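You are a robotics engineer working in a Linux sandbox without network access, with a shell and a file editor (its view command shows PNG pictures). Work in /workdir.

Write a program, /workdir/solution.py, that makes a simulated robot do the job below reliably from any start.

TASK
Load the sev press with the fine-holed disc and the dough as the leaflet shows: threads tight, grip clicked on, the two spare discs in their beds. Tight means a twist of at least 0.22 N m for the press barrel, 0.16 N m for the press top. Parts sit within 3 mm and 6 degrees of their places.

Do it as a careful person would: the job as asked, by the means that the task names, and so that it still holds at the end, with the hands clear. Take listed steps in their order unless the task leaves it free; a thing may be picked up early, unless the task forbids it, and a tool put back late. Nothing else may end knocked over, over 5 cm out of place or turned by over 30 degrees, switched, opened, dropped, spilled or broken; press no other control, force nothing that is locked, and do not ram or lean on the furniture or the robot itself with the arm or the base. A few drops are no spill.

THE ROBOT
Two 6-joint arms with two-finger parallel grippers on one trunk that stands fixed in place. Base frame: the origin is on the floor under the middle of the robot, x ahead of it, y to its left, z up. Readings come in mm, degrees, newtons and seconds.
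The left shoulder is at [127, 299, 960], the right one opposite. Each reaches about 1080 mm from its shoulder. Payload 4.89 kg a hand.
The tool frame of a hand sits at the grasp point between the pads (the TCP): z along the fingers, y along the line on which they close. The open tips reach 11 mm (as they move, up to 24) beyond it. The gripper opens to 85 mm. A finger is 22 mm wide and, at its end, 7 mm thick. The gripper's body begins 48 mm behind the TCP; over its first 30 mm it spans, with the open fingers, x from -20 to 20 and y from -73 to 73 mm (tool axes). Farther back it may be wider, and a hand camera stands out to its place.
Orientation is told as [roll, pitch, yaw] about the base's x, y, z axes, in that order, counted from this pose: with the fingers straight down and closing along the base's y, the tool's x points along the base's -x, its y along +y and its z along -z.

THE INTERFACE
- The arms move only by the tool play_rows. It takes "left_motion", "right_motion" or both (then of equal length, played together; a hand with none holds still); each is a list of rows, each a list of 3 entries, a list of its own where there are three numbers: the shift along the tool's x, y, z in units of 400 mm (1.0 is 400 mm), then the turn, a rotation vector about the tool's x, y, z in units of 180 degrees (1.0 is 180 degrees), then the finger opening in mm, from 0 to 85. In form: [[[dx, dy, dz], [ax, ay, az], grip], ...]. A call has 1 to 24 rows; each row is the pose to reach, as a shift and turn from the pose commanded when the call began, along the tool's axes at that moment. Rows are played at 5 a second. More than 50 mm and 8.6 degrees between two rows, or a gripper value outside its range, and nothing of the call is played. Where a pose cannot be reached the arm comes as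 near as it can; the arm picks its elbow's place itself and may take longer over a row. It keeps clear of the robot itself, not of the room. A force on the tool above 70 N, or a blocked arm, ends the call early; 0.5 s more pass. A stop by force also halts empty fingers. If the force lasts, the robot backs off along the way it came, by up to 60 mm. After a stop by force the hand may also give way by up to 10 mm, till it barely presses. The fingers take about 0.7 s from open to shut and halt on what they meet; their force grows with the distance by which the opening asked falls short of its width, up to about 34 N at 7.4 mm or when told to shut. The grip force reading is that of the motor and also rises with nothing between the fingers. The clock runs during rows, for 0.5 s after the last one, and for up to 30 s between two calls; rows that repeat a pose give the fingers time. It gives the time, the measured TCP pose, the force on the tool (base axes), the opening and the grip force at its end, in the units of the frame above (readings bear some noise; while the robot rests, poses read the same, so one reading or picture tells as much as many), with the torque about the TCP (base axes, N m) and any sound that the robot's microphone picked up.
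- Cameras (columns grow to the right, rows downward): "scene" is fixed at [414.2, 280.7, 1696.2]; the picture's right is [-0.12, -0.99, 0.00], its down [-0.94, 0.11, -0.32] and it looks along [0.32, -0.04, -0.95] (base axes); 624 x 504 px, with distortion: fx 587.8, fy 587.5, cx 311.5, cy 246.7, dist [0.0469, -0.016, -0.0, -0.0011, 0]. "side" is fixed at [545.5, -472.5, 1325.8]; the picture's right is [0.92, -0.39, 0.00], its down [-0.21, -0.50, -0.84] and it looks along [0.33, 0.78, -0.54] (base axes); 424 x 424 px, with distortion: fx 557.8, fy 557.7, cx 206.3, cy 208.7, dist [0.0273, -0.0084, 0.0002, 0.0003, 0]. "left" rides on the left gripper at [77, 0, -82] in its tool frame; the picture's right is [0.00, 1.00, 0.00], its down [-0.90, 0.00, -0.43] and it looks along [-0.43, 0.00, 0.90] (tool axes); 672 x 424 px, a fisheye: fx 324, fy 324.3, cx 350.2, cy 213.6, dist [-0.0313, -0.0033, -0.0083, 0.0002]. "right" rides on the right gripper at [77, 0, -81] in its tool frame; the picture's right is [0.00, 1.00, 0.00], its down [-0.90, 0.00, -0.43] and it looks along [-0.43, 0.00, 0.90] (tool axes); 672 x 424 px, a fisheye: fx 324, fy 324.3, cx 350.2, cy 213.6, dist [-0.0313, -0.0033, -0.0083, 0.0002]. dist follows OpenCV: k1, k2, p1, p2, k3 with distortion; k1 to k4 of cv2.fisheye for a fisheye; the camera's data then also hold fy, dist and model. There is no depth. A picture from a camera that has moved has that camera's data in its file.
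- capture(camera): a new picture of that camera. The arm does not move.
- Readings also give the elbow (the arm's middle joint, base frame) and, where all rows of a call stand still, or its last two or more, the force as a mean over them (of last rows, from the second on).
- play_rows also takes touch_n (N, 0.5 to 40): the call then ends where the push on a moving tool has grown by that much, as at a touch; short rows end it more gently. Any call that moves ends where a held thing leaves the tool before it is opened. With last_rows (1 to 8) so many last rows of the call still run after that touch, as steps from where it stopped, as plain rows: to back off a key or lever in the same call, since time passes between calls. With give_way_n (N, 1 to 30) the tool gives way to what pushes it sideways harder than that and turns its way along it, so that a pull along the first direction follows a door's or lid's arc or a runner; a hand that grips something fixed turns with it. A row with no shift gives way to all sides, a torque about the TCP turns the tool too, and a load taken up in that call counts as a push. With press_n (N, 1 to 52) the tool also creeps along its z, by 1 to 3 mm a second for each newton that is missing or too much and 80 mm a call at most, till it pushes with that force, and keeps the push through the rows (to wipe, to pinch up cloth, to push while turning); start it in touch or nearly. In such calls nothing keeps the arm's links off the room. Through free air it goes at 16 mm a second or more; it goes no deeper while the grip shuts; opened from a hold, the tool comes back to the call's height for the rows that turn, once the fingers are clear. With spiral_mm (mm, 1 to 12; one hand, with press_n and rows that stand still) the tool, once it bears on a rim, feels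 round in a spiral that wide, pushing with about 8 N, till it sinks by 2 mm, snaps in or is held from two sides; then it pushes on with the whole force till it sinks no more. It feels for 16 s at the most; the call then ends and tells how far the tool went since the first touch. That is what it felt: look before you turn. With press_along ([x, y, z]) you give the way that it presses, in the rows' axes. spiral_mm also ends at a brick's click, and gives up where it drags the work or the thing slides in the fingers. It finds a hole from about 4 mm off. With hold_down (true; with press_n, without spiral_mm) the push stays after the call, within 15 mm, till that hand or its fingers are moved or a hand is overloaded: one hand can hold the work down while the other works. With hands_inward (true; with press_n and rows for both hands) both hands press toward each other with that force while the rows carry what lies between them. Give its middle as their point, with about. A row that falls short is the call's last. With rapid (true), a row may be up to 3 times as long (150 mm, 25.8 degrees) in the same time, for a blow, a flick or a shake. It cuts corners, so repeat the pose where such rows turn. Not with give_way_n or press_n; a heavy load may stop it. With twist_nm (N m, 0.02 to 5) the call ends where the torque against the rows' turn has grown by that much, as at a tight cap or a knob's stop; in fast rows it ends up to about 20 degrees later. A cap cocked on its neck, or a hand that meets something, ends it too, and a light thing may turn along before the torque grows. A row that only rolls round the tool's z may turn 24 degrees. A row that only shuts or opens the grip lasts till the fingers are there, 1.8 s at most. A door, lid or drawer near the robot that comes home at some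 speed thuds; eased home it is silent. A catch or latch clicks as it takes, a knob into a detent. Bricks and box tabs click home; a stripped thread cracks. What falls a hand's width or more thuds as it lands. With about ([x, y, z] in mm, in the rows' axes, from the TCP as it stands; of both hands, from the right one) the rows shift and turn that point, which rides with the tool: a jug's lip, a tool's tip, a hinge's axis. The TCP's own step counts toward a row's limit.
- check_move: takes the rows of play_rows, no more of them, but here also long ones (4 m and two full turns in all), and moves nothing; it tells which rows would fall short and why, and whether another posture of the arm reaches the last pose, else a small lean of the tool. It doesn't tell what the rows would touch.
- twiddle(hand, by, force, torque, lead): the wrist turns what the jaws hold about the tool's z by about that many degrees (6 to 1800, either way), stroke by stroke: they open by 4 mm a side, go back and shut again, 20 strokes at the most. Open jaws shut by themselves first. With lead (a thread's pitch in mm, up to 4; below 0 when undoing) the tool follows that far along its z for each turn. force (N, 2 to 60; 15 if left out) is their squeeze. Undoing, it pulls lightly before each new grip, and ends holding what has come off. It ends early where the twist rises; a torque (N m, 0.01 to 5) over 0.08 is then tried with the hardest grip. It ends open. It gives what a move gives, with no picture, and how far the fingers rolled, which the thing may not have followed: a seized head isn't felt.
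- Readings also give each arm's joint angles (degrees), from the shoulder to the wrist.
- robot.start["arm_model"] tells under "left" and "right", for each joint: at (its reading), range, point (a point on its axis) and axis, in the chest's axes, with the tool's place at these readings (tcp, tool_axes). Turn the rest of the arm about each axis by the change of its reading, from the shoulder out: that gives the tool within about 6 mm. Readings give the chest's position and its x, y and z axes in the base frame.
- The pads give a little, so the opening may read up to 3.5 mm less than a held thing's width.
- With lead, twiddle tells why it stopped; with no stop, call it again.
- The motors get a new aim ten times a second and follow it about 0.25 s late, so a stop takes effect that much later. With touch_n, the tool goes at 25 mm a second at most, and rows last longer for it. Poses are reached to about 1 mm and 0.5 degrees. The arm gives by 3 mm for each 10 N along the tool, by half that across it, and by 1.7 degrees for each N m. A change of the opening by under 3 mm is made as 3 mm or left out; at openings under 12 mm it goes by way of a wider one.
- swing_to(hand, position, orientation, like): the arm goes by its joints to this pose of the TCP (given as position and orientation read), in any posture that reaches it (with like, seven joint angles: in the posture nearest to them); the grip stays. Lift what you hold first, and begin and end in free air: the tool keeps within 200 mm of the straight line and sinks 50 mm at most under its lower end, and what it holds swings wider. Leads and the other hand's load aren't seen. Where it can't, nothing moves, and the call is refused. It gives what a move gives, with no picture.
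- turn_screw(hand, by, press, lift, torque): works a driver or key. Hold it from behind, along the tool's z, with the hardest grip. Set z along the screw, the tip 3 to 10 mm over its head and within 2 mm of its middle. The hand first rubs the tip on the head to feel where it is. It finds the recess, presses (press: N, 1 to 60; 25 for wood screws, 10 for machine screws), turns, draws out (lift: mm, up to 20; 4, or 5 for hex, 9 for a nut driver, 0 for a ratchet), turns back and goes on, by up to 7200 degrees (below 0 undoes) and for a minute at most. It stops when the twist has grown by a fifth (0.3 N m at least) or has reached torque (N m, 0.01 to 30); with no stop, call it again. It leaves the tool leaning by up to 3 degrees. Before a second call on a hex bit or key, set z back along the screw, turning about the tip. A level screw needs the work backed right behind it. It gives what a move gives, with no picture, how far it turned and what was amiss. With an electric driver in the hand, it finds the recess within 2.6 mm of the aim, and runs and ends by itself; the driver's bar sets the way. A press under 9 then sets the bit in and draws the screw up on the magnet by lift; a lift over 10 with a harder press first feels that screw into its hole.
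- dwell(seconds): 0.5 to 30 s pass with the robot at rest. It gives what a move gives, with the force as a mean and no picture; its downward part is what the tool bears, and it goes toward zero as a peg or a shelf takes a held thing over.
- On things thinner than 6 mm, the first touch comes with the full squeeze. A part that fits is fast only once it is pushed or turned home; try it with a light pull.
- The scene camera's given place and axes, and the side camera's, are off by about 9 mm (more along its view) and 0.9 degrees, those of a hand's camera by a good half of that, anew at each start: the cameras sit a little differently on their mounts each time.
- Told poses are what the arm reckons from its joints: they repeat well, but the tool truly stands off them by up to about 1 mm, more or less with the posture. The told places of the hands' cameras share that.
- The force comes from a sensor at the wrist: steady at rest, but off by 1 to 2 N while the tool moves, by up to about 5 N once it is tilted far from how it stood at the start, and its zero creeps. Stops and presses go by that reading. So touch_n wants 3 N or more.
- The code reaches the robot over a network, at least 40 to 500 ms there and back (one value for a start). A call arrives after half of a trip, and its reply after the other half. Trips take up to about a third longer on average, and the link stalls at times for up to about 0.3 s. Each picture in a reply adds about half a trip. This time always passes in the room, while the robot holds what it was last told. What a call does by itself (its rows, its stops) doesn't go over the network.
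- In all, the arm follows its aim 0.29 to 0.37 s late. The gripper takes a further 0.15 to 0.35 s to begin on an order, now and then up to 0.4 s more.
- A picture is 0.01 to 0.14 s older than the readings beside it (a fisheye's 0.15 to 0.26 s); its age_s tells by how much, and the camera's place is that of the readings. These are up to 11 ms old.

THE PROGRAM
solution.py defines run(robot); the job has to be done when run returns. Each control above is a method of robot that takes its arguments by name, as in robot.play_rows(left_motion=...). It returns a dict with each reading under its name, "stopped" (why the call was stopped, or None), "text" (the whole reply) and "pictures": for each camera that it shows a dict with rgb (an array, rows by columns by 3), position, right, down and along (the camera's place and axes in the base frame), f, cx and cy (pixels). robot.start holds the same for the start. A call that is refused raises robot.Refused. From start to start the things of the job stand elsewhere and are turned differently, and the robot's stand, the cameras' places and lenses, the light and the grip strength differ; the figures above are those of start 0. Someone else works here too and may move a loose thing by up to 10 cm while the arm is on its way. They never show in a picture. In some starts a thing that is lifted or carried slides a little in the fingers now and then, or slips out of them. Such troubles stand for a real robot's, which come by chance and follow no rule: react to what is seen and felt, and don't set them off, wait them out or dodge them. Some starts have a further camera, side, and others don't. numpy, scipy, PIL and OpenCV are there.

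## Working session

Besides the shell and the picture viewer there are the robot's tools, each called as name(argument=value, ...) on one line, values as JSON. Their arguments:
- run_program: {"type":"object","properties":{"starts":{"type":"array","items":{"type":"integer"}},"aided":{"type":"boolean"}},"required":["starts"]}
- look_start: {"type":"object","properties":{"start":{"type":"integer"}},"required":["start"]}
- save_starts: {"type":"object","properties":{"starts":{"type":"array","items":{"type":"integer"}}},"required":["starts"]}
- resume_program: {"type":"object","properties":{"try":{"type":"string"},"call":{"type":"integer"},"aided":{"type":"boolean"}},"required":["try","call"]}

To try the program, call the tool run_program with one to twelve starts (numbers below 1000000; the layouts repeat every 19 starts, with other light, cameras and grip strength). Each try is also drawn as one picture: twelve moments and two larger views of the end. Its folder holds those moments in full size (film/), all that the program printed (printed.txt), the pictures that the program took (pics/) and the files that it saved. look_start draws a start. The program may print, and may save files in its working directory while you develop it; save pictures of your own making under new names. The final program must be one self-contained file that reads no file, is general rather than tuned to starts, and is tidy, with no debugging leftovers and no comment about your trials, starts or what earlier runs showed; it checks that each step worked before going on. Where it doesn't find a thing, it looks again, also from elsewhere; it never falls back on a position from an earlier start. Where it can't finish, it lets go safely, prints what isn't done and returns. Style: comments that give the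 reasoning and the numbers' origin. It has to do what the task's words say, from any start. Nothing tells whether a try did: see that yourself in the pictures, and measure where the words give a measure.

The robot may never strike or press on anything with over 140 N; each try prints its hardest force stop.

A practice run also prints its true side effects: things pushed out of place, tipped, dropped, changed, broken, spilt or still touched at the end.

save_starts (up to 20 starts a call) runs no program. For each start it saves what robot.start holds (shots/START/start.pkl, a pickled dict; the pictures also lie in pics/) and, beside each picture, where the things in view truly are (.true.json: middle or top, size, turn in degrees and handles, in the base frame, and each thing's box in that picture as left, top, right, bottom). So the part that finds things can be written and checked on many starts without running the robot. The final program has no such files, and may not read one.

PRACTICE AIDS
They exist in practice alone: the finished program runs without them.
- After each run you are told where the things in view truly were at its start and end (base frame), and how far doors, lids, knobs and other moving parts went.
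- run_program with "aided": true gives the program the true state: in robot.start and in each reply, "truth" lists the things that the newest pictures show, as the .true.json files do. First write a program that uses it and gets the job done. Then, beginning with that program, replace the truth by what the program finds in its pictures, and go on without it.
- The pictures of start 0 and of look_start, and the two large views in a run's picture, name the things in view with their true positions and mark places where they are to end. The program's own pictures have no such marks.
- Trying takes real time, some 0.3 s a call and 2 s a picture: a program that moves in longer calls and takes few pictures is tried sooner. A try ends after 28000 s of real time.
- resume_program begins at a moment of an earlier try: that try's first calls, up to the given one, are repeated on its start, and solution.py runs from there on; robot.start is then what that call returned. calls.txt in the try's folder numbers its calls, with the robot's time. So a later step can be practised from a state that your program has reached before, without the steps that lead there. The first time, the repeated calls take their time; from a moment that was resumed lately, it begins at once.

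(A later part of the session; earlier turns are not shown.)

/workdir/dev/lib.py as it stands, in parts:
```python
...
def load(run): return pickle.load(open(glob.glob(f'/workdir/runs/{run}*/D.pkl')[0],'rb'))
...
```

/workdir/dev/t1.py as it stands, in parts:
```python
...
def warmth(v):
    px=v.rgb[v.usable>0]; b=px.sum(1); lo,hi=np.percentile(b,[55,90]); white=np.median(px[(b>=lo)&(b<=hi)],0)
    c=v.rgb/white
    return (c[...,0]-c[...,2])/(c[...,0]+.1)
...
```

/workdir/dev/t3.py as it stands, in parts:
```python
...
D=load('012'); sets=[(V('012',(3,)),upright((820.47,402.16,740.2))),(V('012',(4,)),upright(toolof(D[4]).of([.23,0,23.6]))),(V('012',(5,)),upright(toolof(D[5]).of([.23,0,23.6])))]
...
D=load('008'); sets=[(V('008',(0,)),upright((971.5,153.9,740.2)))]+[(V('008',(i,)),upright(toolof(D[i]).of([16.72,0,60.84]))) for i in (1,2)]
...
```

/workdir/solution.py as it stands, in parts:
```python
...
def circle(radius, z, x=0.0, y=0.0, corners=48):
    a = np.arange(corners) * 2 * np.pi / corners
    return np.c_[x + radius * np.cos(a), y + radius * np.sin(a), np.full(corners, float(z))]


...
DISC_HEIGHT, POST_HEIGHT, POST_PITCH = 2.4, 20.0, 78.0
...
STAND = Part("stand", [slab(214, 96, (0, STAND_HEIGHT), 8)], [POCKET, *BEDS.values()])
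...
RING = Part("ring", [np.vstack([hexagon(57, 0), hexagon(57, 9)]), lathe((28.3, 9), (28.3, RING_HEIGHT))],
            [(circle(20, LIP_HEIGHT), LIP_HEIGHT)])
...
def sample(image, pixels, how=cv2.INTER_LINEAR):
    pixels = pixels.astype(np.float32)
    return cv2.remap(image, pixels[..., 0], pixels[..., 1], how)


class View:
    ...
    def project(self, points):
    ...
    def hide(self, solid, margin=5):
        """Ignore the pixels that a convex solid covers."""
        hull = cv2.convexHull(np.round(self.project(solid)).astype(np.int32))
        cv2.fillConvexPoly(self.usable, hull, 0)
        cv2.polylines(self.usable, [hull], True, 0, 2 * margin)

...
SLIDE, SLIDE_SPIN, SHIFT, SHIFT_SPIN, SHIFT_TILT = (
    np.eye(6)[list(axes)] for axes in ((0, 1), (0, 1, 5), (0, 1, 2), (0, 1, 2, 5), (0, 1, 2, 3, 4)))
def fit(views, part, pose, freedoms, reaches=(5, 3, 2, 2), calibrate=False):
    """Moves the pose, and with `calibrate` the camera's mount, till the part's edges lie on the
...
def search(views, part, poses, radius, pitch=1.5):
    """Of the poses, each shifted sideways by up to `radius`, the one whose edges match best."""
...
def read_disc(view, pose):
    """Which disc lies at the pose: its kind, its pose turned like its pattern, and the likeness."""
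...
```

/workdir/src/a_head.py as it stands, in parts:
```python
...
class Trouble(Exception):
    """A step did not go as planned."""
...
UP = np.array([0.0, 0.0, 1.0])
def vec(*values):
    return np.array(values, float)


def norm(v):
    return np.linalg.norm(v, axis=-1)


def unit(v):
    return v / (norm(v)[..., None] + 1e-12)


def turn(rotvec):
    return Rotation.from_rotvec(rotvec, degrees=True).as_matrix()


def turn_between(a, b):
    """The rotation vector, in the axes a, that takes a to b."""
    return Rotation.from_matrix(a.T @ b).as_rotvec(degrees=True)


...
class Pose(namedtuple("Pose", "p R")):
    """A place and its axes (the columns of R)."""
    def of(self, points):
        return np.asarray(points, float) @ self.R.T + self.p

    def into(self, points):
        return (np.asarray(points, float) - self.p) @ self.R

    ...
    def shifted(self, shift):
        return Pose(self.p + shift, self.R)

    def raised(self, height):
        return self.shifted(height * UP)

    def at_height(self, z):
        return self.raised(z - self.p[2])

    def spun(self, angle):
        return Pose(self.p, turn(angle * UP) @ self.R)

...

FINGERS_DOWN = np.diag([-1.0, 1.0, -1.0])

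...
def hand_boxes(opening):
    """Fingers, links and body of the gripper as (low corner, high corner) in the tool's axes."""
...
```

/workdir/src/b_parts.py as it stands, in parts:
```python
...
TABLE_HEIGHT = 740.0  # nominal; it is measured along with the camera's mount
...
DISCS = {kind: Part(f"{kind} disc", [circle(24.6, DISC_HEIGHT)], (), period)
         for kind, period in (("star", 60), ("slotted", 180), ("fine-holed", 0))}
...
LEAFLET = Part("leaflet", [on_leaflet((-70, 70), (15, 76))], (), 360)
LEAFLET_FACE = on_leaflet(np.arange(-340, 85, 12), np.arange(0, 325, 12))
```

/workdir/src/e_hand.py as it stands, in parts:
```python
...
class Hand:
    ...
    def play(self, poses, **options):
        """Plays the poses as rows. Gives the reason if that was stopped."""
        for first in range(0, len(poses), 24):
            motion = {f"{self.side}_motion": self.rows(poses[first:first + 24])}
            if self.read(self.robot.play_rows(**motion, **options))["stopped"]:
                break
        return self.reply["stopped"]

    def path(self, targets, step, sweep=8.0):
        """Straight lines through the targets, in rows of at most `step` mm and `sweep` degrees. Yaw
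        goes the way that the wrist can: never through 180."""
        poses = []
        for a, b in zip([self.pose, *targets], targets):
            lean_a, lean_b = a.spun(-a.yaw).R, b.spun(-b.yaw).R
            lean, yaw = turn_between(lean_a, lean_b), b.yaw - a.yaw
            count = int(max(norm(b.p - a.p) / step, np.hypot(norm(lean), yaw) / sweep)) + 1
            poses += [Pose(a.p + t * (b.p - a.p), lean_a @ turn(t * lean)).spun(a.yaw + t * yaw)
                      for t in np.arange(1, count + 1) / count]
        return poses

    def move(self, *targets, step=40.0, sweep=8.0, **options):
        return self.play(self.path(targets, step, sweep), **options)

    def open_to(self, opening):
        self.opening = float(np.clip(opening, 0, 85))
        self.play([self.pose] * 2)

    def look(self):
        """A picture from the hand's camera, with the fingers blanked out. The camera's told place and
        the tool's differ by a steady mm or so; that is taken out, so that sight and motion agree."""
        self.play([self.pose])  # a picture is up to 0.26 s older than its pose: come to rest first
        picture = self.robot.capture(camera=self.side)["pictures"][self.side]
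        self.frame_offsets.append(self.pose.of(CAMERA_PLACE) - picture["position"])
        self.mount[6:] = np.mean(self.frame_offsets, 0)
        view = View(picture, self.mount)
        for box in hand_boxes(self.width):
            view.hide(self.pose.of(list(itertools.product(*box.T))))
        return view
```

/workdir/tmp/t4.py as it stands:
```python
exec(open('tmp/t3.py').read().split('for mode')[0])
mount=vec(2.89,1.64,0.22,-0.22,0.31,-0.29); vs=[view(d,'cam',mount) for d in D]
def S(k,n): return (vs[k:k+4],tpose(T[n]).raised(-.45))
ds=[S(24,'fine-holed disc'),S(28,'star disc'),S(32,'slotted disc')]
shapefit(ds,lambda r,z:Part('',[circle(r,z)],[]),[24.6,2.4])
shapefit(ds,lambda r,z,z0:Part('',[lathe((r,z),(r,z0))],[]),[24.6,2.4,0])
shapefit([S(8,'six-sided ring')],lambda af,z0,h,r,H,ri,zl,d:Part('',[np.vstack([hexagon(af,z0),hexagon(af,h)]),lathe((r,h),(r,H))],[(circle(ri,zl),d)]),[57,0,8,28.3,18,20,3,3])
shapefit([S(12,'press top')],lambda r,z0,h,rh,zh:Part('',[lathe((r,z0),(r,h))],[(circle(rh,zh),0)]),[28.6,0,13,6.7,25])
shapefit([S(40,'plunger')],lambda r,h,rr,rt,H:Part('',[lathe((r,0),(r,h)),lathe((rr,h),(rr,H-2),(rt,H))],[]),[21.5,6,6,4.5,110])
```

```bash
cd /workdir
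cat > src/d_find.py <<'EOF'
# ---------------------------------------------------------------- finding things on the table

CELL = 2.0
GRID = np.stack(np.meshgrid(np.arange(520, 1200, CELL), np.arange(-220, 700, CELL), 0.0, indexing="ij"), -1)[:, :, 0]
# A part on its side has its axis this far from upright; plunger and grip rest on ends of unlike size.
LYING_TILT = {"barrel": 90.0, "dough": 90.0, "plunger": 98.6, "grip": 71.0}
LEAST_MATCH = 0.62  # a part matches about 0.9 of its edges, another thing's outline about half


def is_disc(part):
    return part.name.endswith("disc")


def is_lying(pose):
    return 45 < pose.tilt < 135


def middle(part, pose):
    points = np.vstack(part.solids)
    return pose.of((points.min(0) + points.max(0)) / 2)


def spun_in_place(part, pose, angle):
    return pose.spun(angle).shifted(middle(part, pose) - middle(part, pose.spun(angle)))


def resting(part, z, tilt=0.0):
    """The part at rest on a top at height z, in all its turns, 10 degrees apart."""
    axes = turn(vec(0, tilt, 0))
    lowest = (np.vstack(part.solids) @ axes[2]).min() if tilt else 0.0
    period = {0: part.period, 90: 180}.get(tilt, 360)
    return [Pose((z - lowest) * UP, axes).spun(yaw) for yaw in range(0, period or 1, 10)]


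def table_map(views, z, warmths, values):
    """For each cell of the grid at height z, the mean over the views of a value given to its warmth."""
    seen, total = 0.1, 0.0
    for view in views:
        pixels = view.project(GRID + z * UP)
        usable = sample(view.usable, pixels)
        total = total + usable * np.interp(sample(view.warmth, pixels), warmths, values)
        seen = seen + usable
    return total / seen


def likely_places(views, part, poses, count):
    """Places where the part's footprint, in one of the poses, is coloured and a band round it isn't."""
    widest = max(part.solids, key=lambda solid: np.ptp(solid[:, 0]))
    # The table's warmth stays under 0.06. Wood has 0.15 (in a glare) to 0.4, brass up to 0.7; that
    # step sets the discs off from their board. Squaring quells what only some views put in a cell.
    wood = 0.75 if is_disc(part) else 1.0
    coloured = table_map(views, poses[0].of(widest)[:, 2].mean(), (0.06, 0.16, 0.4, 0.6), (0, wood, wood, 1)) ** 2
    scores = []
    for pose in poses:
        cells = (pose.of(np.vstack(part.solids)) - middle(part, pose))[:, 1::-1] / CELL
        half = int(np.abs(cells).max()) + 8
        inside = np.zeros((2 * half + 1,) * 2, np.float32)
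        cv2.fillConvexPoly(inside, cv2.convexHull(np.round(cells + half).astype(np.int32)), 1)
        band = cv2.dilate(inside, cv2.getStructuringElement(cv2.MORPH_ELLIPSE, (11, 11))) - inside
        if part is RING:  # the table shows through it
            cv2.circle(inside, (half, half), int(20 / CELL), 0, -1)
        scores.append(cv2.filter2D(coloured, -1, inside / inside.sum() - band / band.sum()))
    best, which = np.max(scores, 0), np.argmax(scores, 0)
    for _ in range(count):
        cell = np.unravel_index(best.argmax(), best.shape)
        if best[cell] < 0.05:
            return
        best[norm(GRID - GRID[cell]) < 25] = 0
        pose = poses[which[cell]]
        pose = pose.shifted((GRID[cell] - middle(part, pose)) * (1, 1, 0))
        yield pose
        if len(poses) == 36:  # a footprint hardly tells one end from the other
            yield spun_in_place(part, pose, 180)


def locate(views, part, pose, radius=9.0):
    """The part's pose near a guess, at the same height, and how well its edges match there."""
    turns = is_lying(pose) or part.period and not is_disc(part)
    guesses = [spun_in_place(part, pose, angle) for angle in ((-6, -3, 0, 3, 6) if turns else (0,))]
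    return fit(views, part, search(views, part, guesses, radius), SLIDE_SPIN if turns else SLIDE, (3, 2, 2))


def find_stand(views):
    """The stand's rough pose. The camera need not be calibrated, so each view judges it alone."""
    guesses = []
    for guess in likely_places(views, STAND, resting(STAND, TABLE_HEIGHT), 4):
        pose, _ = locate(views, STAND, guess)
        guesses.append((sorted(fit([view], STAND, pose, SHIFT_SPIN)[1] for view in views)[-2], pose))
    match, pose = max(guesses, key=lambda guess: guess[0], default=(0, None))
    if match < 0.8:  # turned end for end, it still matches 0.7
        raise Trouble("the stand is not to be seen")
    return pose


def sightings(views, part, z, tilt=0.0):
    """(match, part, pose) for each place where the part seems to rest on a top at height z."""
    for guess in likely_places(views, part, resting(part, z, tilt), 14):
        pose, match = locate(views, part, guess)
        if match > LEAST_MATCH:
            yield match, part, pose


def disc_sightings(views, z):
    """From afar the fine holes hardly show, so a disc without a clear star or slots is the fine one."""
    for match, disc, pose in sightings(views, DISCS["fine-holed"], z):
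        read, turned, likeness = max((read_disc(view, pose) for view in views), key=lambda guess: guess[2])
        yield (match, read, turned) if likeness > 0.42 else (match, disc, pose)


EOF
cat > src/f_scene.py <<'EOF'
# ---------------------------------------------------------------- room for the hand

SHOULDER = vec(60, 420, 960)  # of the left arm; this and the links' lengths are from its arm_model
FULL_STRETCH = 812.0  # upper arm and forearm are 817 together
CAMERA_BOX = np.array([[(20, -25, -125), (102, 25, -72)]], float)
WRIST_RADIUS = 62.0


def wrist_joints(tool):
    """The middles of the left arm's three wrist joints, from the forearm out."""
    third = tool.of((0, 0, -242))
    x, y, _ = third - SHOULDER
    heading = np.arctan2(y, x) + np.arcsin(134 / max(np.hypot(x, y), 134))
    leftward = vec(-np.sin(heading), np.cos(heading), 0)
    second = third - 100 * unit(np.cross(tool.R[:, 2], leftward))
    return np.array([second + 134 * leftward, second, third])


def stretch(tool):
    return norm(wrist_joints(tool)[0] - SHOULDER)


def within_reach(tool):
    """The pose, drawn towards the shoulder as far as the arm's length asks."""
    while stretch(tool) > FULL_STRETCH:
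        tool = tool.shifted(2 * unit((SHOULDER - tool.p) * (1, 1, 0)))
    return tool


def surface(part):
    """Points 6 to 8 mm apart on the walls of the part's solids."""
    points = []
    for solid in part.solids:
        rim = cv2.convexHull(solid[:, :2].astype(np.float32))[:, 0]
        rim = np.vstack([rim, rim[:1]])
        length = np.r_[0, np.cumsum(norm(np.diff(rim, axis=0)))]
        x, y = (np.interp(np.arange(0, length[-1], 6), length, column) for column in rim.T)
        low, high = solid[:, 2].min(), solid[:, 2].max()
        points += [np.c_[x, y, np.full_like(x, z)] for z in np.linspace(low, high, int((high - low) / 8) + 2)]
    return np.vstack(points)


def corners(boxes):
    return np.array([list(itertools.product(*box.T)) for box in boxes])


class Scene:
    """What is known to stand where."""

    def __init__(self):
        self.table = TABLE_HEIGHT
        self.poses, self.points = {}, {}

    def note(self, part, pose):
        self.poses[part.name] = pose
        self.points[part.name] = pose.of(LEAFLET_FACE if part is LEAFLET else surface(part))

    def forget(self, part):
        self.poses.pop(part.name, None)
        self.points.pop(part.name, None)

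    def obstacles(self, without=()):
        skipped = [part.name for part in without]
        return np.vstack([np.zeros((0, 3))] + [p for name, p in self.points.items() if name not in skipped])

    def update(self, views, parts):
        """Finds these parts anew. The best matches are taken first, and each claims its place."""
        found = []
        for part in parts:
            self.forget(part)
            if not is_disc(part):
                for tilt in {0.0, LYING_TILT.get(part.name, 0.0)}:
                    found += sightings(views, part, self.table, tilt)
        if any(map(is_disc, parts)):
            found += [*disc_sightings(views, self.table + POST_HEIGHT), *disc_sightings(views, self.table)]
        wanted, claimed = {part.name for part in parts}, []
        for _, part, pose in sorted(found, key=lambda sighting: -sighting[0]):
            place = middle(part, pose)
            on_stand = np.all(np.abs(self.poses["stand"].into(place)[:2]) < STAND.solids[0].max(0)[:2])
            if part.name in wanted and not on_stand and all(norm((place - p)[:2]) > 35 for p, _ in claimed):
                wanted.remove(part.name)
                claimed.append((place, pose.of(np.vstack(part.solids))))
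                self.note(part, pose)
                if is_disc(part):  # its post stays when it goes
                    self.points.setdefault(f"post of the {part.name}", pose.of(circle(18, 0, corners=16)))
        # Whatever else is strongly coloured, such as folded clothes, is taken to be 45 mm high.
        for view, solid in itertools.product(views, [s for _, s in claimed] + [self.points["stand"]]):
            view.hide(solid)
        others = GRID[::4, ::4][table_map(views, self.table + 25, (-0.5, -0.4, 0.5, 0.6), (1, 0, 0, 1))[::4, ::4] > 0.8]
        self.points["other things"] = np.vstack([others + (self.table + z) * UP for z in (15, 30, 45)])

    def clearance(self, tool, opening, obstacles, load=None):
        """The gap from the hand, its wrist and its load (points in the tool's axes) to the obstacles.
        The table counts too, but not for the fingertips."""
        boxes = np.vstack([hand_boxes(opening), CAMERA_BOX] + ([] if load is None else [[(load.min(0), load.max(0))]]))
        near = tool.into(obstacles[norm(obstacles - tool.p) < 200])[:, None]
        wrist = wrist_joints(tool)
        wrist = np.vstack([wrist, (wrist[1:] + wrist[:-1]) / 2])
        bulk = boxes[(boxes[:, 1, 2] < 0) | (boxes[:, 0, 1] * boxes[:, 1, 1] < 0)]
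        return min(norm(np.maximum(np.maximum(boxes[:, 0] - near, near - boxes[:, 1]), 0)).min(initial=99),
                   norm(obstacles[::3, None] - wrist).min(initial=999) - WRIST_RADIUS,
                   tool.of(corners(bulk))[..., 2].min() - self.table, wrist[:, 2].min() - WRIST_RADIUS - self.table)

    def cost(self, tool, opening, obstacles, rise):
        """How awkward a pose is, from which the hand has to rise by so much: infinite if it won't do.
        Best is an upright, unturned hand with 25 mm of room, on an arm that is neither stretched nor
        folded and doesn't stand out to the left of the table, where a wall may be."""
        wrist, reach = wrist_joints(tool), max(stretch(tool), stretch(tool.raised(rise)))
        last_joint = np.degrees(np.arccos(np.clip(unit(wrist[1] - wrist[2]) @ tool.R[:, 0], -1, 1)))
        if reach > FULL_STRETCH or stretch(tool) < 300 or max(last_joint, abs(tool.yaw)) > 162:
            return np.inf
        gap = self.clearance(tool, opening, obstacles)
        if gap < 1.5:
            return np.inf
        excess = max(0, reach - 785) + max(0, 380 - stretch(tool)) / 3 + max(0, wrist[0, 1] - 670)
        return 200 / min(gap, 25) + 0.6 * (180 - tool.tilt) + 0.03 * abs(tool.yaw) + 0.4 * excess

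    def route(self, start, goal, opening, load=None):
        """Up, across and down, at the least height that leaves 15 mm of room."""
        obstacles = self.obstacles()
        lowest = max(start.p[2], goal.p[2])
        for z in np.arange(lowest, max(lowest, self.table + 330) + 1, 10):
            across = [within_reach(pose) for pose in line(start.at_height(z), goal.at_height(z), 28)]
            if all(self.clearance(pose, opening, obstacles, load) > 15 for pose in across):
                # Each corner is in twice, so that the arm doesn't cut it.
                return line(start, across[0], 20)[1:] + across + line(across[-1], goal, 20)
        raise Trouble("there is no free way for the hand")


EOF
python3 - <<'EOF'
s=open('/workdir/src/a_head.py').read()
s=s.replace('''FINGERS_DOWN = np''','''def line(a, b, step, sweep=8.0):
    """Poses from a to b, at most `step` mm and `sweep` degrees apart. Yaw goes the way that the wrist
    can: never through 180."""
    lean_a, lean_b = a.spun(-a.yaw).R, b.spun(-b.yaw).R
    lean, yaw = turn_between(lean_a, lean_b), b.yaw - a.yaw
    count = int(max(norm(b.p - a.p) / step, np.hypot(norm(lean), yaw) / sweep)) + 1
    return [Pose(a.p + t * (b.p - a.p), lean_a @ turn(t * lean)).spun(a.yaw + t * yaw)
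            for t in np.linspace(0, 1, count + 1)]


FINGERS_DOWN = np''')
open('/workdir/src/a_head.py','w').write(s)
s=open('/workdir/src/e_hand.py').read()
a=s.index('    def path('); b=s.index('    def open_to')
s=s[:a]+'''    def move(self, target, step=20.0, sweep=8.0, **options):
        return self.play(line(self.pose, target, step, sweep)[1:], **options)

    def settle(self, target, point=(0, 0, 0)):
        """Goes to the pose and corrects till this point of the tool is within 0.3 mm of its place."""
        self.move(target, step=6)
        for _ in range(5):
            miss = target.of(point) - self.pose.of(point)
            if norm(miss[:2]) < 0.3 and abs(miss[2]) < 0.6:
                break
            self.move(self.pose.shifted(miss))

    def lower_to(self, z, force=3.0, step=1.0):
        """Goes straight down, gently. Tells whether the hand met something."""
        return bool(self.move(self.pose.at_height(z), step=step, touch_n=force))

'''+s[b:]
s=s.replace('''        for box in hand_boxes(self.width):
            view.hide(self.pose.of(list(itertools.product(*box.T))))
''','''        for box in corners(hand_boxes(self.width)):
            view.hide(self.pose.of(box))
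''')
open('/workdir/src/e_hand.py','w').write(s)
s=open('/workdir/src/f_scene.py').read()
c='''def corners(boxes):
    return np.array([list(itertools.product(*box.T)) for box in boxes])


'''
open('/workdir/src/f_scene.py','w').write(s.replace(c,''))
open('/workdir/src/a_head.py','a').write(c)
EOF
tail -12 src/a_head.py
```

```text
    one_side = [((-11, half, tip - 16), (11, half + 9, tip)),
                ((-11, half, tip - 38), (11, half + 16, tip - 16)),
                ((-20, half + 2, tip - 62), (20, half + 32, tip - 36)),
                ((-20, 12, -85), (20, 73, tip - 62))]
    other_side = [((a[0], -b[1], a[2]), (b[0], -a[1], b[2])) for a, b in one_side]
    return np.array(one_side + other_side + [((-38, -42, -150), (38, 42, -68))], float)


def corners(boxes):
    return np.array([list(itertools.product(*box.T)) for box in boxes])
```

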